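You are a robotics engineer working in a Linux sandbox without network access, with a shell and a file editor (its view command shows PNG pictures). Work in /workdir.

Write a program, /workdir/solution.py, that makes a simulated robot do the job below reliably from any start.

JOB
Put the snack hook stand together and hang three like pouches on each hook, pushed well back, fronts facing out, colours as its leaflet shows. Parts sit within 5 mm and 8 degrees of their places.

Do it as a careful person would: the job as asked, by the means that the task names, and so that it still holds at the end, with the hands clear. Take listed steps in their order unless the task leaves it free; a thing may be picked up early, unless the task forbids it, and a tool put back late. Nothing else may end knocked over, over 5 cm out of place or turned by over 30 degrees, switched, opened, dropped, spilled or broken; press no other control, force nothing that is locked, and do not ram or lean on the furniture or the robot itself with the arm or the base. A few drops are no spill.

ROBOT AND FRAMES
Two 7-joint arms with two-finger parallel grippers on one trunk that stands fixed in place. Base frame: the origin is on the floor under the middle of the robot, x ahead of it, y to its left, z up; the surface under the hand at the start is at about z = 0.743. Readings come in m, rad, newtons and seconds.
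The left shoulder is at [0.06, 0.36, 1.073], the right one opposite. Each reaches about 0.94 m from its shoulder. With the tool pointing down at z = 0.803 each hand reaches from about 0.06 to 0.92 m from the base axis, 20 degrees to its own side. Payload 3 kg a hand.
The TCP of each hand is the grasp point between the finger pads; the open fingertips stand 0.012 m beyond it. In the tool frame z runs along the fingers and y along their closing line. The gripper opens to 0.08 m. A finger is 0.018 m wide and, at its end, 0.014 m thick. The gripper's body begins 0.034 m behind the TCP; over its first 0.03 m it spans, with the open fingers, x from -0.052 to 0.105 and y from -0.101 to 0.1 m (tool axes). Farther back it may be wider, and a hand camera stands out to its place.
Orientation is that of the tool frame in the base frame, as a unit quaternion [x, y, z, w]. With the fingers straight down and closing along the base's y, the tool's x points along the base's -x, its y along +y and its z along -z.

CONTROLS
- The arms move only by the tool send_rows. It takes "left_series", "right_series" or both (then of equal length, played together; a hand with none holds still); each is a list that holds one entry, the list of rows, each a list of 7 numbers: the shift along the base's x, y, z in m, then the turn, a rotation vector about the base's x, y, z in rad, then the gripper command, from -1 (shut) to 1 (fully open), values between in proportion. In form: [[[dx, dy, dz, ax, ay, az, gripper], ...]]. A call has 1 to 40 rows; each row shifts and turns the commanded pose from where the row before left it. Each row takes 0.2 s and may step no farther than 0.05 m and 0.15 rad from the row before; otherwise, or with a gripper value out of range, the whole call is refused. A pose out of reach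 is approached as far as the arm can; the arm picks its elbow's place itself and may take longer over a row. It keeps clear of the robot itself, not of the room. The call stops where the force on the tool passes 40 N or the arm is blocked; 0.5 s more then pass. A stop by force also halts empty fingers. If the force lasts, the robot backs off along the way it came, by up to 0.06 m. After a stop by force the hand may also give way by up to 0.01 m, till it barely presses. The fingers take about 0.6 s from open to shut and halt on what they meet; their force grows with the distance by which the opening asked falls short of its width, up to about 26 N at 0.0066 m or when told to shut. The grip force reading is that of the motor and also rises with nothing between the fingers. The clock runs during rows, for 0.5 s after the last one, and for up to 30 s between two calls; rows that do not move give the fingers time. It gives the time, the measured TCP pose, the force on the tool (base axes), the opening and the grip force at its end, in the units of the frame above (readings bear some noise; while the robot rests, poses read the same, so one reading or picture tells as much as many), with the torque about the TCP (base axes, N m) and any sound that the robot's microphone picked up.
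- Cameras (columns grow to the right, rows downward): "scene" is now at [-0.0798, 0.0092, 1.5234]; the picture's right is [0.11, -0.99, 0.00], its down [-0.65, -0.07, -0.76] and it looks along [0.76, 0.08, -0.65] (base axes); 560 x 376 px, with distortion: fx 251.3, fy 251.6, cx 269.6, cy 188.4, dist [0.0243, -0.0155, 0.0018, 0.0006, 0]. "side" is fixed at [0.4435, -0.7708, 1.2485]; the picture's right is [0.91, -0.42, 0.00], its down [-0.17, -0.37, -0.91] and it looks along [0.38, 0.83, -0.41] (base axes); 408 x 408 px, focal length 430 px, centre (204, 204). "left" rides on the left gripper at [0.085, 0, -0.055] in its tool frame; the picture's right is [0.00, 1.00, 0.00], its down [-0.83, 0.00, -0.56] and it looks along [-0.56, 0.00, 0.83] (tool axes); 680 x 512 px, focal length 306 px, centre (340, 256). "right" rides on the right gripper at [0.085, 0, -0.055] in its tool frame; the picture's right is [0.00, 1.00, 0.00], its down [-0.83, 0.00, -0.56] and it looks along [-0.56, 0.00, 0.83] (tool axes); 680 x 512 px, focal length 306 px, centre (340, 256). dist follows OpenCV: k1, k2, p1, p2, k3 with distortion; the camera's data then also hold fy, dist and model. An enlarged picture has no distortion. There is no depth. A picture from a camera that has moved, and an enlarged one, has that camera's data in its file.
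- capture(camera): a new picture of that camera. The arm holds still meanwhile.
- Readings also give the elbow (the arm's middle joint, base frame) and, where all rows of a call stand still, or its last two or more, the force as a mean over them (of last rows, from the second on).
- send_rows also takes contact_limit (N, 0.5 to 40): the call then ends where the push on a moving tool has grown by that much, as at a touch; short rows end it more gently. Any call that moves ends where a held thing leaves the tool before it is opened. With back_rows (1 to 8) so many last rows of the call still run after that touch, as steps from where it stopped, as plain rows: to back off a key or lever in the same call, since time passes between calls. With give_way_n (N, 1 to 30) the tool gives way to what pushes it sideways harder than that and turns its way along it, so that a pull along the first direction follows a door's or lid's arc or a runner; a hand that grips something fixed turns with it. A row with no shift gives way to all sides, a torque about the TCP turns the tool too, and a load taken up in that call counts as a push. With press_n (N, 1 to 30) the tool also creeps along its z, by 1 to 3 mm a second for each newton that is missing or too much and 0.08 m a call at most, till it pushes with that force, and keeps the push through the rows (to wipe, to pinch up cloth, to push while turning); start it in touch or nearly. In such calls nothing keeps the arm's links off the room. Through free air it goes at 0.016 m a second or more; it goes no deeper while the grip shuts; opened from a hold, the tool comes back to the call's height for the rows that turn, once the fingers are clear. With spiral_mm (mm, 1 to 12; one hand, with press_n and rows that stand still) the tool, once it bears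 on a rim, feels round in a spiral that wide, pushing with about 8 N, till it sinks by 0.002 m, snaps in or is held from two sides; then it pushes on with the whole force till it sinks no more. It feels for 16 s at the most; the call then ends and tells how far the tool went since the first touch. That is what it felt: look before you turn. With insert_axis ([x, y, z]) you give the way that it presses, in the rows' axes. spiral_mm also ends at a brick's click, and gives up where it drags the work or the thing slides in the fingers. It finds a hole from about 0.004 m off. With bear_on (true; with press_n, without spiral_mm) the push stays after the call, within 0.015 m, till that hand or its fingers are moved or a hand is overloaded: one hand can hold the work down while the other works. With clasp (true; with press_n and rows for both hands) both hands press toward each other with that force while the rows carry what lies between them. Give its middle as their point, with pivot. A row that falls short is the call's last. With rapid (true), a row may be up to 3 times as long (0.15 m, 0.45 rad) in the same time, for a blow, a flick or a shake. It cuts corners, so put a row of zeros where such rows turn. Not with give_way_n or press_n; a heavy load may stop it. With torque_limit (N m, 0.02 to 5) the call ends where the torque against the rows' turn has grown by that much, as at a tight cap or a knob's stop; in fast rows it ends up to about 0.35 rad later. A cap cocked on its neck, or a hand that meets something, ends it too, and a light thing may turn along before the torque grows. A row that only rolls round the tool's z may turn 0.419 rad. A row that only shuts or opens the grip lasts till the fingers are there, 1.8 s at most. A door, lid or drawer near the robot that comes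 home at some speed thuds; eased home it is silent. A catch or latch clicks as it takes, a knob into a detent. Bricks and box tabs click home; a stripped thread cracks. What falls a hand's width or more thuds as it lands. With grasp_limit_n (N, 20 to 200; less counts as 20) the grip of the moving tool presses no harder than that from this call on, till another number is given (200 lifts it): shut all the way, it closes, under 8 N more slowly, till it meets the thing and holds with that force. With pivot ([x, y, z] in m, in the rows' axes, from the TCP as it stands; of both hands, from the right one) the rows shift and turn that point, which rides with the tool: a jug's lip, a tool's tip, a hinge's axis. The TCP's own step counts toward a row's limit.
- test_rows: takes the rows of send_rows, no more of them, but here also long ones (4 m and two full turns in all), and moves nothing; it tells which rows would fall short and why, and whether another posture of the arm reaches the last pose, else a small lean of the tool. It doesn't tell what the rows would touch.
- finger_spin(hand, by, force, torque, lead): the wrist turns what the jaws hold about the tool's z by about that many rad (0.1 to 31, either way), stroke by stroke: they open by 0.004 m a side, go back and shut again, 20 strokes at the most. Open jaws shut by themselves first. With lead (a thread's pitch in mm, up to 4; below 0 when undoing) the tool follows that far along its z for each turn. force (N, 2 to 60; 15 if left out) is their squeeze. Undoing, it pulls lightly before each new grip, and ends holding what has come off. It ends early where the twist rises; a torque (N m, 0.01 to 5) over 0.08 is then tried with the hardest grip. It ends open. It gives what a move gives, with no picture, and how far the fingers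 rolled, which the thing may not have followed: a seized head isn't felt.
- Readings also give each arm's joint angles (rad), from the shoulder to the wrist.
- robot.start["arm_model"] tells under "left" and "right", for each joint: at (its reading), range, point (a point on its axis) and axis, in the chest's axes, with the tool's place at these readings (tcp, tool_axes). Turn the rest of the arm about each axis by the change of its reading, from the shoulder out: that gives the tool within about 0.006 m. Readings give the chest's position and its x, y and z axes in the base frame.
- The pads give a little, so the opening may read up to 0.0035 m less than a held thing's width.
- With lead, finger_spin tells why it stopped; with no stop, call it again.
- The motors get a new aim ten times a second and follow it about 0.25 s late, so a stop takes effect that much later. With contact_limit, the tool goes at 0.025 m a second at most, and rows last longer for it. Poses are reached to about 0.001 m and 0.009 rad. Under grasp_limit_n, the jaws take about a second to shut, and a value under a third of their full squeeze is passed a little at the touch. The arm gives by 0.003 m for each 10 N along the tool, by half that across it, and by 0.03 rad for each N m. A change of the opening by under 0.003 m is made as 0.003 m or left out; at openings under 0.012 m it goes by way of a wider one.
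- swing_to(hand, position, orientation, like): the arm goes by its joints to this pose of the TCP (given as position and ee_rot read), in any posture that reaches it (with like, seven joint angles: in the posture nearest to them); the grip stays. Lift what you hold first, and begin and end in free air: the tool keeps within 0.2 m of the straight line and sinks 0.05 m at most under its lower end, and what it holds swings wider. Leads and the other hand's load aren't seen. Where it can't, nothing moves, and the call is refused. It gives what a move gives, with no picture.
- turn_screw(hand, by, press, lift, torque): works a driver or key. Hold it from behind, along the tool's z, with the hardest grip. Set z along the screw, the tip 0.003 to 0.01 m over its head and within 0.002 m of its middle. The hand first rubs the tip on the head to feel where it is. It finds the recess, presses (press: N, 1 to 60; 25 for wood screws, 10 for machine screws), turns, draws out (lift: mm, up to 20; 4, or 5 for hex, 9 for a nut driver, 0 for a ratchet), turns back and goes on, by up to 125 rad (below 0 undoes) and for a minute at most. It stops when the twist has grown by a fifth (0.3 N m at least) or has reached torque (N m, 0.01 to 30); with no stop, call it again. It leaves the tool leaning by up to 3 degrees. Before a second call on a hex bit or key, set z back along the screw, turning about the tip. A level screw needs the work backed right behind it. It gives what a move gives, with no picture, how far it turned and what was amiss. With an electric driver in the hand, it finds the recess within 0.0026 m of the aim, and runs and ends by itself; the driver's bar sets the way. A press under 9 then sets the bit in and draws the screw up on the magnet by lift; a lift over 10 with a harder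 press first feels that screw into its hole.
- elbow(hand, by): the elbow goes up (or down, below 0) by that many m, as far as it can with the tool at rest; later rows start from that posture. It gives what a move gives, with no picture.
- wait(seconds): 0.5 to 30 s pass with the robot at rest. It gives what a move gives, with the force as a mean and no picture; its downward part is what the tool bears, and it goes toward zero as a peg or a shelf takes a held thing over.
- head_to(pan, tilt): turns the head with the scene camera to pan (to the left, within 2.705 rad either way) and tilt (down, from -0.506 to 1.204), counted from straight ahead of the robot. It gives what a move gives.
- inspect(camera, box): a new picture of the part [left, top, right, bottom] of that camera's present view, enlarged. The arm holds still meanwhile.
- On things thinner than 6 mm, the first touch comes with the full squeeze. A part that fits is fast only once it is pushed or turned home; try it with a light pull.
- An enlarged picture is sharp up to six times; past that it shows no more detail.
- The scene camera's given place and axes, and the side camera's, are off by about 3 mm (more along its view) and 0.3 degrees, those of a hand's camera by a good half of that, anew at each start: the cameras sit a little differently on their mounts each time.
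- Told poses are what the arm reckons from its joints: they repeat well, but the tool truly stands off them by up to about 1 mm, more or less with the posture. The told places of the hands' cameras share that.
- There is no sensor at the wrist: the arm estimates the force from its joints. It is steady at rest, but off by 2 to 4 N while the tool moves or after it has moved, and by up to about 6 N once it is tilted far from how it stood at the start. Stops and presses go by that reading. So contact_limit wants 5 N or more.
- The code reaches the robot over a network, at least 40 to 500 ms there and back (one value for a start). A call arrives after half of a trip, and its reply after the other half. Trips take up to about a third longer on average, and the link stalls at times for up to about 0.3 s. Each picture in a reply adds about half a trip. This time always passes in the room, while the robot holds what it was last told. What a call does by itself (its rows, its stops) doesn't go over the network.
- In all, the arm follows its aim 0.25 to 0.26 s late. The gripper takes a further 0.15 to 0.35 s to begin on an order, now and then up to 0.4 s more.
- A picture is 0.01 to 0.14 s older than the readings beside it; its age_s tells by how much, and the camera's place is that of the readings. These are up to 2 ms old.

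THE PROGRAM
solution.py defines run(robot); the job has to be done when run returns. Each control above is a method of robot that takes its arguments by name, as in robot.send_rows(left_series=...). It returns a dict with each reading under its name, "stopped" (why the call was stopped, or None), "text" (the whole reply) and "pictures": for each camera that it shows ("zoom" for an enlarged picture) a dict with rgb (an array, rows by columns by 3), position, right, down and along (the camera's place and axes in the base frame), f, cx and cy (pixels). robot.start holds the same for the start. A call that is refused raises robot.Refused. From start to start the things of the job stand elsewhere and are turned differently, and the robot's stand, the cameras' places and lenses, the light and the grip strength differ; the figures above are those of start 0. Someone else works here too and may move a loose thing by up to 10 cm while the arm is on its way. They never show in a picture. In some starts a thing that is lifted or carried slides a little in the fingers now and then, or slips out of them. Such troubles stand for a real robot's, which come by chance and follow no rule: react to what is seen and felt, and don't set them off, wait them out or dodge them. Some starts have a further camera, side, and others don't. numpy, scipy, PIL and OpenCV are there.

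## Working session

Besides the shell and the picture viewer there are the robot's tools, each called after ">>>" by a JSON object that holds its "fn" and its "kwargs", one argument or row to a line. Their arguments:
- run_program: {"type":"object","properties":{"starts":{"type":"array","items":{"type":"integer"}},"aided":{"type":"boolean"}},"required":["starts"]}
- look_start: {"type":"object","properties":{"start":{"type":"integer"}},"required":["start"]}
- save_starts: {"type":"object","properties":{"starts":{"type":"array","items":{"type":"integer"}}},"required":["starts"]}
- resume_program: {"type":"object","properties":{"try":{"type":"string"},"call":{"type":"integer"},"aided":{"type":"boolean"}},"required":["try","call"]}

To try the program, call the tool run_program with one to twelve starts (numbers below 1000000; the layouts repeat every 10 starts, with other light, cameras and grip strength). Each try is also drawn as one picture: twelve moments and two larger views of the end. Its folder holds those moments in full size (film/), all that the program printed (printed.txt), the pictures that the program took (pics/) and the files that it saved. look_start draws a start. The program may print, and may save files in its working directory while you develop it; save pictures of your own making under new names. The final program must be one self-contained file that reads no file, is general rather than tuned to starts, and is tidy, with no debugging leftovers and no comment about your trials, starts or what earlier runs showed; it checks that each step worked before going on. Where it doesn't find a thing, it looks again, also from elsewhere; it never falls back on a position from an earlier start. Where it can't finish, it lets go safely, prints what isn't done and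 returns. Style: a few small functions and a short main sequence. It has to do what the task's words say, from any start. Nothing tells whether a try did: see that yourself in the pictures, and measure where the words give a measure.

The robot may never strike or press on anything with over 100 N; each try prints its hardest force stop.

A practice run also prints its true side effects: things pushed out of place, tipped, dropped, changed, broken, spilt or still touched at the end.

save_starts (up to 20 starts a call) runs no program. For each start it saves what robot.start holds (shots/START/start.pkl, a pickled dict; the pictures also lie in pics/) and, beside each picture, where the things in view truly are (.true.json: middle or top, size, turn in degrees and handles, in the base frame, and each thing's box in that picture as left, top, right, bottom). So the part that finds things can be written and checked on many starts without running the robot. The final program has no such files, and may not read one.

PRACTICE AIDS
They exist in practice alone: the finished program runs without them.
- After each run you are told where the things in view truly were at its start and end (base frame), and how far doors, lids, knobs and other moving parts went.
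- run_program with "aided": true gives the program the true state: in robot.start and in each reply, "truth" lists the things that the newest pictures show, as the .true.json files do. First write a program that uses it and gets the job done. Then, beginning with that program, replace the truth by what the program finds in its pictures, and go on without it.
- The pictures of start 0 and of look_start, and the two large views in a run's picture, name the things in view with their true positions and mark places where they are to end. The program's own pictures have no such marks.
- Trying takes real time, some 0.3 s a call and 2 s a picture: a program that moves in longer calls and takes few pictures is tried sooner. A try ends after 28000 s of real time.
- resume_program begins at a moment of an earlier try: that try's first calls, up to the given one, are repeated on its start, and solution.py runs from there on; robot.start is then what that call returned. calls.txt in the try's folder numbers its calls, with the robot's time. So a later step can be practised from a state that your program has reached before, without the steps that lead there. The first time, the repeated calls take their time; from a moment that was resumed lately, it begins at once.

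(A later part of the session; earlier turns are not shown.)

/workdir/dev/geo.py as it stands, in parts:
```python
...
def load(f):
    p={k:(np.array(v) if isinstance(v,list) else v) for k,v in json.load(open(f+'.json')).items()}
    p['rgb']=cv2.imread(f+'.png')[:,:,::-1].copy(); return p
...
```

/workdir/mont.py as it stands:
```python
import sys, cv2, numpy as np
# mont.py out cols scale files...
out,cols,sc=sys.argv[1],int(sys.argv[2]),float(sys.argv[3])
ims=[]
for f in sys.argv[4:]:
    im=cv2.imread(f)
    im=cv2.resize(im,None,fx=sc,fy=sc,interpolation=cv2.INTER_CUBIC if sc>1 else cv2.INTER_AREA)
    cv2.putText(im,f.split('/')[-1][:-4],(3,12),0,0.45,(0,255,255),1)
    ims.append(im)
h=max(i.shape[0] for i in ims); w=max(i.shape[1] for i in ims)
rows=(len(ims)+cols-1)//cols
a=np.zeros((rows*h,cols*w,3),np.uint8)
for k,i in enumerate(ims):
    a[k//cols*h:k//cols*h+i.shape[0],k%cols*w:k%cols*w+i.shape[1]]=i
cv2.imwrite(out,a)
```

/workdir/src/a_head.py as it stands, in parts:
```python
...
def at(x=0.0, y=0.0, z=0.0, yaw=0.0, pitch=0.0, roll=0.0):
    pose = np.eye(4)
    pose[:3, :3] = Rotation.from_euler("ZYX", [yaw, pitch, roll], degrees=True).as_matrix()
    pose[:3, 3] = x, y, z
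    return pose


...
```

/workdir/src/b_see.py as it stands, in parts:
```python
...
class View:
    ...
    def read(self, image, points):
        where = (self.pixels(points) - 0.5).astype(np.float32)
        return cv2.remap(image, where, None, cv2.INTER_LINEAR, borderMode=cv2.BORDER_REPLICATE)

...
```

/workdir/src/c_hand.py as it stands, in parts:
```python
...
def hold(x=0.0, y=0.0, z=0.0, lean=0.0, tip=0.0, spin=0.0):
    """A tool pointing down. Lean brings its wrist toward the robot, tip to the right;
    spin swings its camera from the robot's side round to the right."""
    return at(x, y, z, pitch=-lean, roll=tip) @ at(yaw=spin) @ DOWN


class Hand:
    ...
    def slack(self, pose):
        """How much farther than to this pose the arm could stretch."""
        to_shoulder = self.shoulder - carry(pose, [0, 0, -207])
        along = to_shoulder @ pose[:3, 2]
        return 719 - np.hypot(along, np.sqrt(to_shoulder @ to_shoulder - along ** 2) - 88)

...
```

View /workdir/start0/pics/000_scene.png

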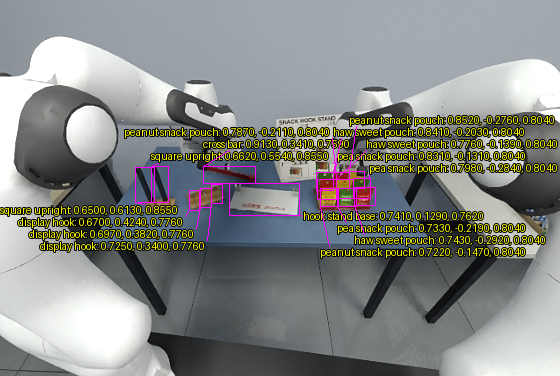

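```bash
cd /workdir; ls runs/021_start41 runs/021_start41/film | head -50; cat dev/tools.py; cat dev/x3.py; cat ev.py | head -50; cat shots/0/pics/000_scene.true.json | python -c "
import json,sys
d=json.load(sys.stdin)
for t in (d if isinstance(d,list) else d.get('things',d)): print(t)
" | cut -c1-260
```

```text
runs/021_start41:
calls.txt
film
film.png
fits.pkl
pics
printed.txt
solution.py

runs/021_start41/film:
00_0s.png
01_42s.png
02_78s.png
03_116s.png
04_164s.png
05_229s.png
06_315s.png
07_440s.png
08_611s.png
09_720s.png
10_843s.png
11_979s.png
import sys,json,pickle,glob,time
exec(open('/workdir/src/a_head.py').read()+open('/workdir/src/b_see.py').read())
np.set_printoptions(precision=2,suppress=True,linewidth=170)
def loadpic(f):
    p=json.load(open(f+'.json')); p['rgb']=cv2.imread(f+'.png')[:,:,::-1].copy(); return p
def toolpose(d,h):
    T=np.eye(4); T[:3,:3]=Rotation.from_quat(d[h+'_ee_rot']).as_matrix(); T[:3,3]=1000*np.array(d[h+'_position']); return T
def six(T): return np.r_[spot(T),Rotation.from_matrix(T[:3,:3]).as_euler('ZYX',degrees=True)]
def draw(view,items,scale=1,crop=None):
    im=np.clip(view.rgb*160,0,255).astype(np.uint8)[:,:,::-1].copy()
    im=cv2.resize(im,None,fx=scale,fy=scale,interpolation=cv2.INTER_CUBIC); U=[]
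    for shape,pose,col in items:
        p=shape.outline(0.01,1500,carry(inv(pose),view.eye))[0]; P=carry(pose,p); P=P[view.shows(P)]
        u=view.pixels(P)*scale; U.append(u)
        for x,y in u.astype(int): im[y,x]=col
    if crop:
        U=np.vstack(U)
        if len(U):
            c=(U.min(0)+U.max(0))/2; r=max((U.max(0)-U.min(0))/crop)*1.15/2*np.array(crop)
            a=np.maximum(c-r,0).astype(int); b=(c+r).astype(int); im=im[a[1]:b[1]+1,a[0]:b[0]+1]
        k=min(crop[0]/im.shape[1],crop[1]/im.shape[0]); im=cv2.resize(im,None,fx=k,fy=k,interpolation=cv2.INTER_AREA)
        o=np.zeros((crop[1],crop[0],3),np.uint8); o[:im.shape[0],:im.shape[1]]=im[:crop[1],:crop[0]]; im=o
    return im
def sheet(ims,cols,out='/workdir/v/a.png'):
    ims=list(ims); ims+=[ims[0]*0]*(-len(ims)%cols)
    cv2.imwrite(out,np.vstack([np.hstack(ims[i:i+cols]) for i in range(0,len(ims),cols)]))
def records(run):
    run=glob.glob(f'/workdir/runs/{run}')[0]; f=open(glob.glob(run+'/**/fits.pkl',recursive=True)[0],'rb'); out=[]
    while True:
        try: r=pickle.load(f); r['run']=run; r['id']=len(out)+1; out.append(r)
        except EOFError: return out
_IDX={};_NS={}
_key=lambda m:(*np.round(m['position'],4),round(m['f'],1),round(m['cx'],1),m.get('age_s'))
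def mkview(run,v):
    if run not in _IDX:
        _IDX[run]={}; _NS[run]={}
        for g in sorted(glob.glob(run+'/pics/*.json'),key=lambda g:int(g.split('/')[-1].split('_')[0])):
            if 'true' not in g: _IDX[run].setdefault(_key(json.load(open(g))),[]).append(g[:-5]+'.png')
        for r in records(run.split('/')[-1]):
            for w in r['views']: _NS[run].setdefault(_key(w['meta']),set()).add(w['n'])
    k=_key(v['meta']); f=_IDX[run][k][sorted(_NS[run][k]).index(v['n'])]
    p=dict(v['meta']); p['rgb']=cv2.imread(f)[:,:,::-1].copy()
    w=View(p,v['shift'],v['white'],[(Shape(*s),q) for s,q in v['screens']]); w.truth=v['truth']; return w
def views_of(r): return [mkview(r['run'],v) for v in r['views']]
def shape_of(r):
    n=r['shape'][0]
    for s in [x for x in globals().values() if isinstance(x,Shape)]+list(POUCHES.values()):
        if s.name==n: return s
    return Shape(*r['shape'])
def _run(robot):
    job = Job(robot); h = job.right; h.opening = 20
    pouch = h.pose @ inv(POUCH_HOLD)
    h.trim(pouch @ hold(0, -19, -5, tip=0, spin=90), 5); h.take(pouch, 2); p0 = h.pose.copy()
    def off():
        r = robot.capture(camera='left'); P = h.pose @ inv(h.grasp) @ at(z=-43)
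        if not any('pouch' in t['name'] for t in r['truth']): return
        t = min((t for t in r['truth'] if 'pouch' in t['name']), key=lambda t: norm(1000 * np.array(t['centre']) - spot(P)))
        print('Off', _S['t'], carry(inv(P), 1000 * np.array(t['centre'])), t['tilt'])
    try:
        h.rise(40, 10); h.rise(82, 20)
        for k in range(4):
            h.move(at(-110, 180, 122) @ p0, 25); off()
            h.move(at(-140, 0, 100) @ p0, 25); off()
    except Trouble as e: print('Trouble', e)
    print('T', robot.test_rows(right_series=[[[0, 0, 0.1, 0, 0, 0, 0], [0.5, 0, 0, 0, 0, 0, 0]]]))
    print('T', robot.test_rows(right_series=[[[0, 0, 0.1, 0, 0, 0, 0]]]))
exec(open('/workdir/dev/tools.py').read())
import collections,os
def evaluate(runs,want=lambda r:True,refit=None,verbose=0):
    E=collections.defaultdict(list)
    for run in runs:
        for r in records(run):
            if r['kind']!='fit' or not r['truths'] or not want(r): continue
            sh=shape_of(r)
            pose,score=(r['pose'],r['score']) if refit is None else refit(sh,r,views_of(r))
            t,tilt=min(r['truths'],key=lambda t:norm(spot(t[0])-spot(r['guess'])))
            mid=at(z=100) if 'upright' in sh.name else np.eye(4)
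            e=six(inv(t@mid)@pose@mid); E[(r['who'][-1],sh.name.split()[-1])].append(np.r_[e,score])
            if verbose and norm(e[:3])>verbose: print('   ',run,r['id'],sh.name,e,round(score,2))
    for k,a in E.items():
        a=np.array(a); f=lambda x:' '.join('%5.1f'%v for v in x)
        print('%-26s n%3d mean %s | sd %s | max %s | sc %.2f %.2f'%('/'.join(k),len(a),f(a.mean(0)[:6]),f(a.std(0)[:4]),f(abs(a).max(0)[:4]),a[:,6].min(),a[:,6].mean()))
def names(pat): return sorted(os.path.basename(p) for p in glob.glob('/workdir/runs/'+pat))
std=lambda sh,r,v:fit(sh,r['guess'],v,r['doubt'])
if __name__=='__main__' and len(sys.argv)>1 and sys.argv[0].endswith('ev.py'): evaluate(names(sys.argv[1]),verbose=float(sys.argv[2]) if len(sys.argv)>2 else 0)
{'name': 'hook stand base', 'centre': [0.741, 0.129, 0.762], 'size': [0.3, 0.15, 0.038], 'yaw': -91.0, 'tilt': 0, 'foot_top_z': [0.743, 0.781], 'box': [229, 183, 299, 215]}
{'name': 'square upright', 'centre': [0.65, 0.613, 0.855], 'size': [0.016, 0.016, 0.2], 'yaw': -79.0, 'tilt': 0, 'foot_top_z': [0.755, 0.955], 'box': [135, 167, 154, 202]}
{'name': 'square upright', 'centre': [0.662, 0.554, 0.855], 'size': [0.016, 0.016, 0.2], 'yaw': -79.0, 'tilt': 0, 'foot_top_z': [0.755, 0.955], 'box': [151, 166, 168, 202]}
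{'name': 'cross bar', 'centre': [0.913, 0.341, 0.759], 'size': [0.293, 0.023, 0.032], 'yaw': -104.0, 'tilt': 0, 'foot_top_z': [0.743, 0.775], 'box': [203, 166, 255, 183]}
{'name': 'display hook', 'centre': [0.67, 0.424, 0.776], 'size': [0.022, 0.112, 0.028], 'yaw': -57.0, 'tilt': 2, 'foot_top_z': [0.76, 0.792], 'box': [189, 190, 199, 210]}
{'name': 'pea snack pouch', 'centre': [0.733, -0.219, 0.804], 'size': [0.066, 0.019, 0.114], 'yaw': -81.0, 'tilt': 0, 'foot_top_z': [0.747, 0.861], 'box': [337, 188, 356, 206]}
{'name': 'pea snack pouch', 'centre': [0.798, -0.284, 0.804], 'size': [0.066, 0.019, 0.114], 'yaw': -81.0, 'tilt': 0, 'foot_top_z': [0.747, 0.861], 'box': [353, 178, 370, 198]}
{'name': 'pea snack pouch', 'centre': [0.831, -0.131, 0.804], 'size': [0.066, 0.019, 0.114], 'yaw': -81.0, 'tilt': 0, 'foot_top_z': [0.747, 0.861], 'box': [316, 172, 333, 190]}
{'name': 'display hook', 'centre': [0.697, 0.382, 0.776], 'size': [0.022, 0.112, 0.028], 'yaw': -57.0, 'tilt': 2, 'foot_top_z': [0.76, 0.792], 'box': [200, 188, 211, 207]}
{'name': 'haw sweet pouch', 'centre': [0.743, -0.292, 0.804], 'size': [0.066, 0.019, 0.114], 'yaw': -81.0, 'tilt': 0, 'foot_top_z': [0.747, 0.861], 'box': [354, 187, 375, 205]}
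{'name': 'haw sweet pouch', 'centre': [0.776, -0.139, 0.804], 'size': [0.066, 0.019, 0.114], 'yaw': -81.0, 'tilt': 0, 'foot_top_z': [0.747, 0.861], 'box': [317, 179, 336, 199]}
{'name': 'haw sweet pouch', 'centre': [0.841, -0.203, 0.804], 'size': [0.066, 0.019, 0.114], 'yaw': -81.0, 'tilt': 0, 'foot_top_z': [0.747, 0.861], 'box': [333, 172, 349, 188]}
{'name': 'display hook', 'centre': [0.725, 0.34, 0.776], 'size': [0.022, 0.112, 0.028], 'yaw': -57.0, 'tilt': 2, 'foot_top_z': [0.76, 0.792], 'box': [211, 184, 222, 203]}
{'name': 'peanut snack pouch', 'centre': [0.722, -0.147, 0.804], 'size': [0.066, 0.019, 0.114], 'yaw': -81.0, 'tilt': 0, 'foot_top_z': [0.747, 0.861], 'box': [320, 188, 338, 206]}
{'name': 'peanut snack pouch', 'centre': [0.787, -0.211, 0.804], 'size': [0.066, 0.019, 0.114], 'yaw': -81.0, 'tilt': 0, 'foot_top_z': [0.747, 0.861], 'box': [336, 179, 353, 198]}
{'name': 'peanut snack pouch', 'centre': [0.852, -0.276, 0.804], 'size': [0.066, 0.019, 0.114], 'yaw': -81.0, 'tilt': 0, 'foot_top_z': [0.747, 0.861], 'box': [349, 171, 364, 188]}
```

View /workdir/runs/021_start41/film.png

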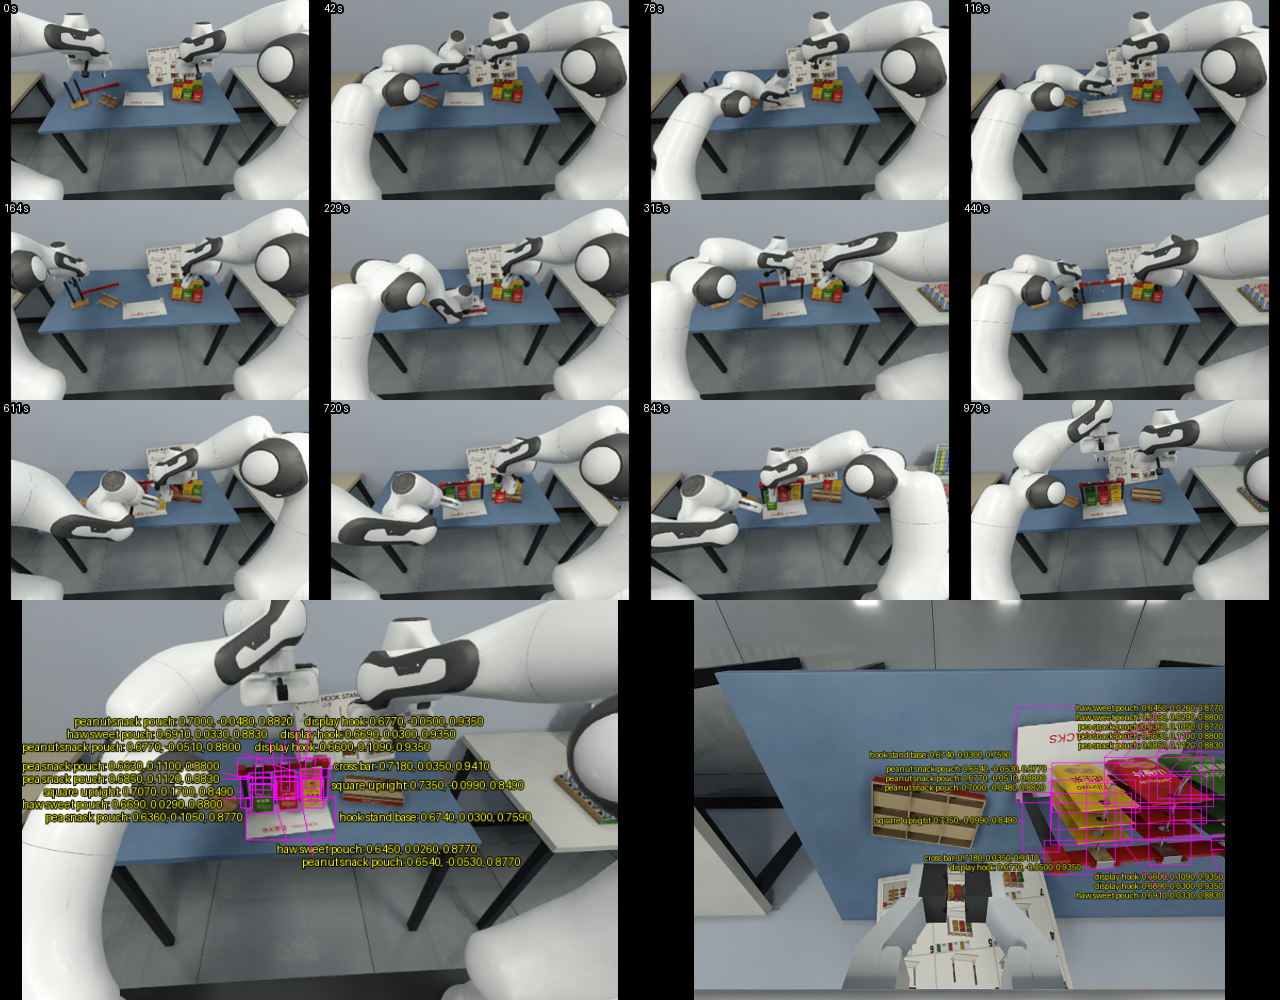

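```bash
cd /workdir; python - <<'E'
import json,numpy as np
for s in range(10):
    T={}
    import glob
    for f in glob.glob(f'shots/{s}/pics/*.true.json'):
        d=json.load(open(f))
        for t in (d if isinstance(d,list) else d.get('things',d)): T[(t['name'],tuple(t['centre']))]=t
    def m(k):
        L=[t for (n,c),t in T.items() if k in n]
        return '%4d,%4d,%4d'%(*(1000*np.mean([t['centre'] for t in L],0)[:2]),L[0]['yaw']+90)
    print(s,'base',m('base'),'| hold',m('upright'),'| bar',m('cross'),'| hooks',m('display'),'| carton',m('pouch'), sorted({n for n,c in T if not any(k in n for k in('base','upright','cross','display','pouch'))}))
E
cat t24.py; ls v
```

```text
0 base  741, 129,  -1 | hold  656, 583,  11 | bar  913, 341, -14 | hooks  697, 382,  33 | carton  787,-211,   9 []
1 base  783,  34,  -3 | hold  753, 501,  26 | bar  923, 383,  22 | hooks  739, 310, -31 | carton  799,-296, -11 []
2 base  719,  16,   1 | hold  802, 438, -20 | bar  918, 356,   6 | hooks  743, 272, -10 | carton  818,-307, -25 []
3 base  815, 141,   8 | hold  646, 557, -21 | bar  947, 402, -11 | hooks  594, 367,  18 | carton  746,-173,  17 []
4 base  808, 138,   0 | hold  724, 577, -18 | bar  846, 477,   9 | hooks  677, 405,   8 | carton  712,-175,   2 []
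5 base  751, 128,   6 | hold  547, 420,  18 | bar  876, 328,  20 | hooks  713, 371,  20 | carton  745,-230,   6 []
6 base  772,  27,  -2 | hold  771, 507, -18 | bar  886, 425,   4 | hooks  710, 297,  21 | carton  817,-303, -20 []
7 base  713,  61,  17 | hold  714, 531,   7 | bar  926, 330,  -2 | hooks  665, 322,  -4 | carton  770,-287,  -1 []
8 base  793, -21,   8 | hold  643, 431, -16 | bar  794, 347,  -7 | hooks  667, 267,  -3 | carton  765,-328,  13 []
9 base  781,   2,  -8 | hold  683, 418,  -9 | bar  909, 331,  -9 | hooks  758, 269,   3 | carton  817,-353, -23 []
exec(open('/workdir/dev/tools.py').read())
ims=[]
for n in range(40,50):
    R=records('021_start%d'%n); rs=[r for r in R if r['kind']=='fit' and r['shape'][0]=='base' and r['who'][-1]=='survey']
    r=rs[2] if len(rs)>2 else rs[-1]; vs=views_of(r); z=r['pose'][2,3]
    xs=np.arange(1100,380,-3.); ys=np.arange(800,-700,-3.)
    P=np.array([[(x,y,z) for y in ys] for x in xs])
    a,b=[np.clip(v.read(v.rgb,P)*150,0,255).astype(np.uint8)[:,:,::-1] for v in vs]
    im=np.where((ys>r['pose'][1,3])[None,:,None],a,b).copy()
    for x in (450,500,550): u=int((1100-x)/3); im[u,::6]=(0,255,255)
    for y in SEATS:
        p=carry(r['pose'],(-100,y-18,0)); cv2.circle(im,(int((800-p[1])/3),int((1100-p[0])/3)),2,(0,0,255),-1)
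    cv2.putText(im,str(n),(5,20),0,0.6,(0,255,0),2); ims.append(im)
sheet(ims,3)
a.png
b.png
c.png
```

```bash
cd /workdir; cat > t26.py <<'E'
exec(open('/workdir/dev/tools.py').read()+open('/workdir/src/c_hand.py').read())
class R: start={s+k:v for s in('left','right') for k,v in(('_position',[.6,0,1]),('_ee_rot',[0,1,0,0]),('_grip_width',.08))}
L,Rr=Hand(R,'left'),Hand(R,'right')
def mx(hand,off,y,yaw): return max(x for x in range(500,950,2) if hand.slack(at(x,y,743,yaw)@off)>12)
opts={'upr15':(L,at(50,-135,12)@hold(z=188,lean=15)),'upr25':(L,at(50,-135,12)@hold(z=188,lean=25)),'upr30':(L,at(50,-135,12)@hold(z=188,lean=30)),
'bar0':(L,at(50,0,184)@hold(z=22,spin=-90)),'bar-25':(L,at(50,0,184)@hold(z=22,tip=-25,spin=90)),'bar-35':(L,at(50,0,184)@hold(z=22,tip=-35,spin=90)),
'hookR-17':(L,at(50,-80,192)@hold(z=23,tip=-17,spin=90)),'hookR-33':(L,at(50,-80,192)@hold(z=23,tip=-33,spin=90)),'hookR-38':(L,at(50,-80,192)@hold(z=23,tip=-38,spin=90)),'hookL-33':(L,at(50,80,192)@hold(z=23,tip=-33,spin=90)),
'pouch80 t18':(Rr,at(-32,80,184)@hold(0,-18,-4,tip=18,spin=90)@at(z=-12)),'pouch80 t12':(Rr,at(-32,80,184)@hold(0,-18,-4,tip=12,spin=90)@at(z=-12)),
'push20':(L,at(20,-80,198)@hold(lean=20))}
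cases=[(y,yaw) for y in(-20,30,60,130,140) for yaw in ((y-60)//10,8,-8)]
print('%-12s'%'',*['%3d/%-2d'%c for c in cases])
for k,(h,o) in opts.items(): print('%-12s'%k,*['%6d'%mx(h,o,*c) for c in cases])
E
python t26.py; grep -h "SEARCH.*pouch" runs/021_start4[0-9]/printed.txt | awk 'NR%9<=3 && NR%9>0' | cut -c1-130 | head -24; python - <<'E'
import pickle
d=pickle.load(open('/workdir/shots/0/start.pkl','rb'))
for j in d['arm_model']['left']['joints'] if 'joints' in d['arm_model']['left'] else [d['arm_model']['left']]: print(j)
E
```

```text
             -20/-8 -20/8  -20/-8  30/-3  30/8   30/-8  60/0   60/8   60/-8 130/7  130/8  130/-8 140/8  140/8  140/-8
upr15           684    646    684    710    684    722    724    706    742    748    746    784    752    752    788
upr25           718    674    718    742    714    756    754    734    776    778    774    816    780    780    820
upr30           732    686    732    756    726    770    768    746    790    790    788    830    792    792    834
bar0            698    706    698    726    730    724    740    744    738    768    768    764    770    770    766
bar-25          730    760    730    758    778    750    772    786    758    800    802    776    804    804    778
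bar-35          740    776    740    766    792    756    782    798    764    810    812    778    814    814    778
hookR-17        690    692    690    718    720    718    732    732    732    760    760    760    762    762    764
hookR-33        714    726    714    740    750    736    754    760    748    782    782    770    786    786    774
hookR-38        718    736    718    746    756    742    760    768    752    788    788    774    790    790    776
hookL-33        750    806    750    780    818    762    794    822    766    824    828    774    828    828    774
pouch80 t18     808    810    808    784    786    782    766    768    764    720    720    714    712    712    706
pouch80 t12     794    802    794    770    776    766    752    758    746    706    706    694    698    698    686
push20          768    738    768    790    770    800    802    788    816    824    822    850    826    826    854
SEARCH 65 green pouch 3.7s 3 [(0.69, 2), (0.65, 3), (0.58, 3), (0.15, 69)]
SEARCH 71 red pouch 5.2s 3 [(0.79, 3), (0.69, 2), (0.58, 3)]
SEARCH 77 yellow pouch 6.5s 3 [(0.64, 3), (0.61, 2), (0.51, 3)]
SEARCH 63 green pouch 3.0s 3 [(0.74, 0), (0.66, 0), (0.6, 1), (0.29, 72)]
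SEARCH 69 red pouch 3.2s 3 [(0.74, 0), (0.67, 0), (0.61, 0)]
SEARCH 75 yellow pouch 3.2s 3 [(0.64, 0), (0.58, 2), (0.53, 0)]
SEARCH 59 green pouch 2.8s 3 [(0.57, 1), (0.5, 2), (0.49, 1)]
SEARCH 65 red pouch 6.7s 3 [(0.69, 2), (0.64, 0), (0.53, 0)]
SEARCH 71 yellow pouch 3.4s 3 [(0.65, 1), (0.63, 0), (0.62, 1)]
SEARCH 65 green pouch 3.1s 3 [(0.68, 1), (0.66, 1), (0.65, 0)]
SEARCH 71 red pouch 6.7s 3 [(0.69, 1), (0.65, 1), (0.59, 1)]
SEARCH 77 yellow pouch 3.2s 3 [(0.6, 1), (0.58, 1), (0.53, 2)]
SEARCH 66 green pouch 4.7s 3 [(0.67, 1), (0.64, 0), (0.53, 0)]
SEARCH 72 red pouch 6.6s 3 [(0.75, 0), (0.66, 2), (0.55, 0)]
SEARCH 78 yellow pouch 5.2s 3 [(0.64, 1), (0.53, 1), (0.52, 1)]
SEARCH 55 green pouch 3.3s 3 [(0.7, 1), (0.62, 1), (0.6, 1)]
SEARCH 61 red pouch 3.7s 3 [(0.74, 1), (0.67, 1), (0.67, 1)]
SEARCH 67 red pouch 3.7s 3 [(0.69, 1), (0.68, 1)]
SEARCH 104 red pouch 2.2s 0 [(0.18, -1), (0.17, -1), (0.13, -1), (0.11, -1)]
SEARCH 105 red pouch 2.5s 0 [(0.15, -1), (0.15, -1), (0.14, -1)]
SEARCH 108 red pouch 2.2s 0 [(0.17, -1), (0.1, -1), (0.1, -1)]
SEARCH 92 red pouch 3.1s 2 [(0.7, 1), (0.6, 2)]
SEARCH 98 yellow pouch 3.0s 2 [(0.75, 2), (0.53, 4)]
SEARCH 104 green pouch 3.1s 1 [(0.75, 1)]
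{'at': [0.09268, 0.09407, 0.03473, 2.10068, -0.00401, 0.94684, 0.1295], 'range': [[-2.86234, 2.86234], [-1.72788, 1.72788], [-2.86234, 2.86234], [0.10472, 3.03687], [-2.86234, 2.86234], [-0.57596, 3.12414], [-3.64774, 2.07694]], 'point': [[0.06, 0.36, 0.0], [0.06, 0.36, 0.0], [0.0895, 0.3573, 0.3146], [0.171, 0.3468, 0.3069], [0.5279, 0.3007, 0.1495], [0.5279, 0.3007, 0.1495], [0.6152, 0.2893, 0.0425]], 'axis': [[0.0, 0.0, -1.0], [0.0925, 0.9957, 0.0], [-0.0935, 0.0087, -0.9956], [0.1268, 0.9919, -0.0033], [-0.8049, 0.1048, 0.5841], [0.1292, 0.9916, 0.0], [-0.0003, 0.0, 1.0]], 'slides': [False, False, False, False, False, False, False], 'tcp': [0.6152, 0.2893, -0.0575], 'tool_axes': [[-1.0, 0.0001, -0.0003], [0.0001, 1.0, 0.0], [0.0003, 0.0, -1.0]]}
```

```bash
cd /workdir; cat >> t26.py <<'E'
print()
for s in range(10):
    T={}
    for f in glob.glob(f'shots/{s}/pics/*.true.json'):
        d=json.load(open(f))
        for t in (d if isinstance(d,list) else d.get('things',d)): T[(t['name'],tuple(t['centre']))]=t
    P=lambda k:[at(*1000*np.array(t['centre']),t['yaw']+90) for (n,c),t in T.items() if k in n]
    hk=[p@at(50,0,-6) for p in P('display')]
    print(s,'hook',[int(min(L.slack(p@hold(z=23,tip=t,spin=90)) for p in hk)) for t in(-17,-25,-33,-38)],'upr',[int(L.slack(p@hold(z=88,lean=25))) for p in P('upright')],
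      'pouch',sorted(int(Rr.slack(p@at(z=43)@hold(0,-18,-4,tip=18,spin=90)@at(z=-12))) for p in P('pouch'))[:5],sorted(int(Rr.slack(p@at(z=43)@hold(0,-18,-4,tip=0,spin=90)@at(z=-12))) for p in P('pouch'))[:5])
E
python t26.py | tail -10; ls runs/024_start29/pics runs/023_start47/pics runs/017_start21/pics | grep png
```

```text
0 hook [122, 131, 138, 141] upr [242, 252] pouch [1, 9, 9, 55, 63] [4, 9, 10, 59, 63]
1 hook [22, 5, -11, -22] upr [183, 166] pouch [13, 28, 36, 66, 82] [-4, 16, 30, 46, 69]
2 hook [49, 43, 35, 29] upr [116, 145] pouch [1, 31, 50, 55, 82] [-28, 6, 18, 35, 55]
3 hook [218, 222, 223, 223] upr [226, 268] pouch [19, 31, 38, 72, 86] [32, 38, 38, 86, 93]
4 hook [130, 125, 119, 115] upr [151, 190] pouch [77, 89, 92, 130, 143] [61, 79, 89, 113, 133]
5 hook [101, 107, 110, 111] upr [398, 386] pouch [51, 54, 55, 104, 109] [47, 55, 57, 102, 110]
6 hook [103, 111, 116, 119] upr [132, 165] pouch [0, 24, 43, 50, 77] [-25, 3, 23, 28, 54]
7 hook [133, 126, 119, 113] upr [203, 212] pouch [37, 38, 41, 91, 93] [28, 39, 42, 82, 93]
8 hook [137, 135, 130, 126] upr [278, 303] pouch [3, 27, 43, 54, 79] [25, 43, 53, 78, 96]
9 hook [49, 51, 52, 51] upr [248, 264] pouch [0, 25, 44, 51, 77] [-24, 5, 24, 28, 55]
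395_right.png
308_right.png
486_right.png
```

```bash
cd /workdir; python mont.py v/a.png 3 0.75 runs/024_start29/pics/395_right.png runs/023_start47/pics/308_right.png runs/017_start21/pics/486_right.png; ls runs/024_start29/pics runs/023_start47/pics runs/017_start21/pics runs/022_start41/pics runs/017_start21 | tr '\n' ' '; cat dev/x1.py dev/x2.py
```

```text
runs/017_start21: calls.txt film film.png fits.pkl pics printed.txt solution.py  runs/017_start21/pics: 395_right.json 395_right.png  runs/022_start41/pics: 362_left.json 362_left.png 365_zoom.json 365_zoom.png 370_zoom.json 370_zoom.png 374_left.json 374_left.png  runs/023_start47/pics: 308_right.json 308_right.png  runs/024_start29/pics: 486_right.json 486_right.png def show(r, key):
    for t in r.get('truth', []):
        if key in t['name']: print('TRUE', t['name'], t['centre'], t['yaw'], t['tilt'])
def _run(robot):
    job = Job(robot); h = job.right; h.opening = 20
    h.trim(at(z=-4.5) @ h.pose); p0 = h.pose.copy()
    h.take(h.pose @ inv(POUCH_HOLD), 1.8)
    try:
        h.rise(40, 10); h.rise(95); h.move(at(-29, 7, 5) @ h.pose)
        h.move(at(-130, 0, 140) @ p0)
        h.move(at(-130, 0, 15) @ p0, 20)
        print(h.move(at(-130, 0, -8) @ p0, 2, contact_limit=5))
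        h.release(12, 30)
    except Trouble as e: print('Trouble', e)
    robot.wait(seconds=1)
    show(robot.capture(camera='right'), 'peanut')
def show(r, key):
    for t in r.get('truth', []):
        if key in t['name']: print('TRUE', t['name'], t['centre'], t['yaw'], t['tilt'])
def _run(robot):
    job = Job(robot); h = job.right; L = job.left; h.opening = 20; job.table = 740.5
    pouch = h.pose @ inv(POUCH_HOLD)
    h.grip(30)
    for tipz in (0, -8, -14, -20, -26):
        h.trim(pouch @ hold(0, -20, tipz + 12, spin=90), 5); h.grip(0); print('tip', tipz, h.width); h.grip(30)
    h.trim(pouch @ hold(0, 0, 10, spin=90), 5); h.grip(0); g = inv(pouch) @ h.pose
    h.rise(40, 10); h.rise(90)
    S = at(620, -200, job.table + 100, 0)
    h.move(at(z=130) @ S @ g); h.move(at(z=12) @ S @ g)
    L.travel(at(570, 330, 1100) @ hold(), 1050); L.calibrate()
    L.travel(lookout((620, -200, job.table + 110), -90, 330, 70), 1050) if 0 else None
    print(h.move(at(z=-5) @ S @ g, 2, contact_limit=5), h.pose[2, 3] - (S @ g)[2, 3])
    robot.head_to(pan=-0.25, tilt=0.75)
    robot.inspect(camera='scene', box=[220, 120, 340, 240])
    h.release(12, 40)
    robot.wait(seconds=2)
    show(robot.inspect(camera='scene', box=[220, 120, 340, 240]), 'pea snack')
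    h.travel(at(600, -50, 1150) @ hold(), 1100)
    L.travel(lookout((600, -50, 1200), -90, 380, 56), 1100); L.look()[ WARN:0@0.008] global loadsave.cpp:275 findDecoder imread_('runs/024_start29/pics/395_right.png'): can't open/read file: check file path/integrity
Traceback (most recent call last):
  File "/workdir/mont.py", line 7, in <module>
    im=cv2.resize(im,None,fx=sc,fy=sc,interpolation=cv2.INTER_CUBIC if sc>1 else cv2.INTER_AREA)
cv2.error: OpenCV(4.12.0) /io/opencv/modules/imgproc/src/resize.cpp:4208: error: (-215:Assertion failed) !ssize.empty() in function 'resize'
```

View /workdir/v/a.png

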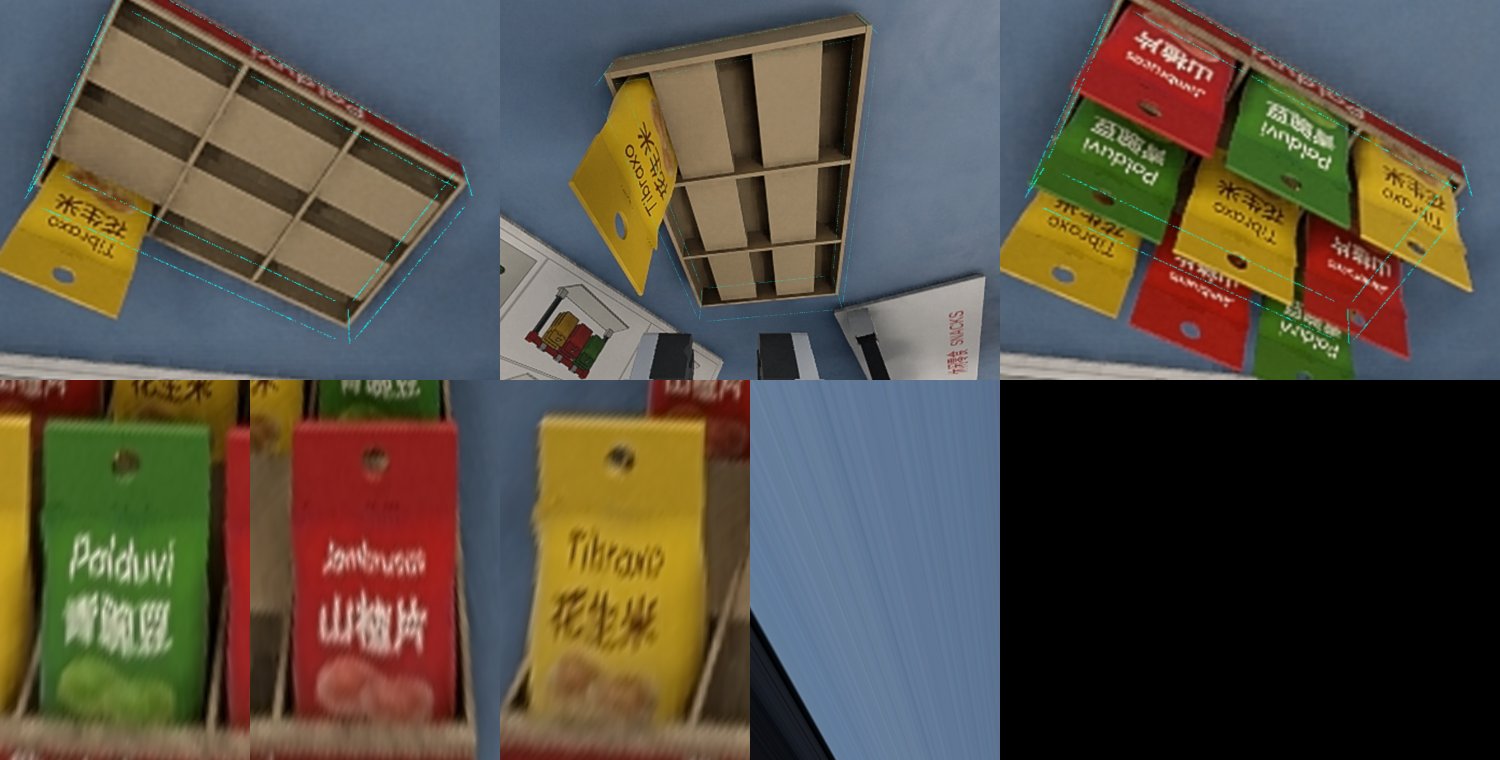

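```bash
cd /workdir; python mont.py v/a.png 3 0.75 runs/024_start29/pics/*_right.png runs/023_start47/pics/*_right.png runs/017_start21/pics/*_right.png
```

```text
(no output)
```

View /workdir/v/a.png

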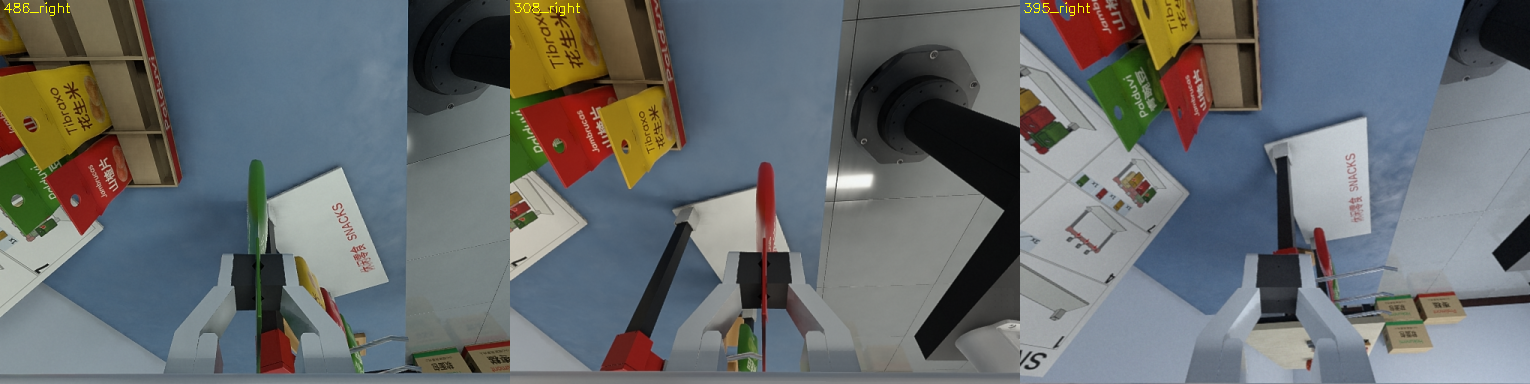

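```bash
cd /workdir; grep -h "left the tool" runs/*/printed.txt | head -2 | cut -c1-330; head -5 runs/025_start47/calls.txt | cut -c1-200; tail -4 runs/025_start47/calls.txt | cut -c1-200; grep "^T " runs/025_start47/printed.txt | cut -c1-700; python --version; python -c "import scipy;print(scipy.__version__)"; nproc
```

```text
move t 28.3 left p [0.7662, 0.2831, 0.762] q [-0.069, 0.989, 0.01, 0.131] F [1.4, 0.3, -0.1] T [-0.14, 0.24, 0.05] w 0.0 15.9 J [0.11, 0.862, -0.005, 1.696, -0.187, 0.333, 0.414] STOP stopped in row 5 (left hand): the held thing left the tool; the commanded pose is now the measured one {'stopped in row 5 (left hand)': 'the held 
  #5 464s R _run_module_as_main/_run_code/move n1 p[ 729.5 -214.  1004.6] F[ 1.8  0.3 -0.6] w0.0 STOP !!stopped in row 1 (right hand): the held thing left the tool; the commanded pose is now the measured one !!TEXT t: 463.9 left_position: [0.4799, 0.0911, 1.0492] left_ee_rot: [0.356, 0.882, -0.118, 0.285] left_force: [0.9, 2.7, 
1 1.3 s send_rows
2 4.5 s send_rows
3 4.6 s capture
4 5.8 s send_rows
5 7.4 s send_rows
271 381.5 s capture
272 383.8 s send_rows
273 383.9 s test_rows
274 384.0 s test_rows
T {'stopped': None, 'text': 'right hand would fall short: row 2 (row 2: the arm is stretched; short by 0.276 m and 0.0 rad; no clear posture reaches the last pose from here)', 'right hand would fall short': 'row 2 (row 2: the arm is stretched; short by 0.276 m and 0.0 rad; no clear posture reaches the last pose from here)', 'truth': [{'name': 'hook stand base', 'centre': [0.637, 0.054, 0.758], 'size': [0.3, 0.15, 0.038], 'yaw': -74.0, 'tilt': 0, 'foot_top_z': [0.739, 0.777]}, {'name': 'square upright', 'centre': [0.647, 0.198, 0.847], 'size': [0.016, 0.016, 0.2], 'yaw': -74.0, 'tilt': 0, 'foot_top_z': [0.747, 0.947]}, {'name':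 'square upright', 'centre': [0.723, -0.061, 0.847], 'size': [0.01
T {'stopped': None, 'text': 'every row is in reach', 'every row is in reach': '', 'truth': [{'name': 'hook stand base', 'centre': [0.637, 0.054, 0.758], 'size': [0.3, 0.15, 0.038], 'yaw': -74.0, 'tilt': 0, 'foot_top_z': [0.739, 0.777]}, {'name': 'square upright', 'centre': [0.647, 0.198, 0.847], 'size': [0.016, 0.016, 0.2], 'yaw': -74.0, 'tilt': 0, 'foot_top_z': [0.747, 0.947]}, {'name': 'square upright', 'centre': [0.723, -0.061, 0.847], 'size': [0.016, 0.016, 0.2], 'yaw': -74.0, 'tilt': 0, 'foot_top_z': [0.747, 0.947]}, {'name': 'cross bar', 'centre': [0.685, 0.068, 0.939], 'size': [0.293, 0.023, 0.032], 'yaw': -74.0, 'tilt': 1, 'foot_top_z': [0.923, 0.956]}, {'name': 'display hook', 'cent
Python 3.13.15
1.16.1
2
```

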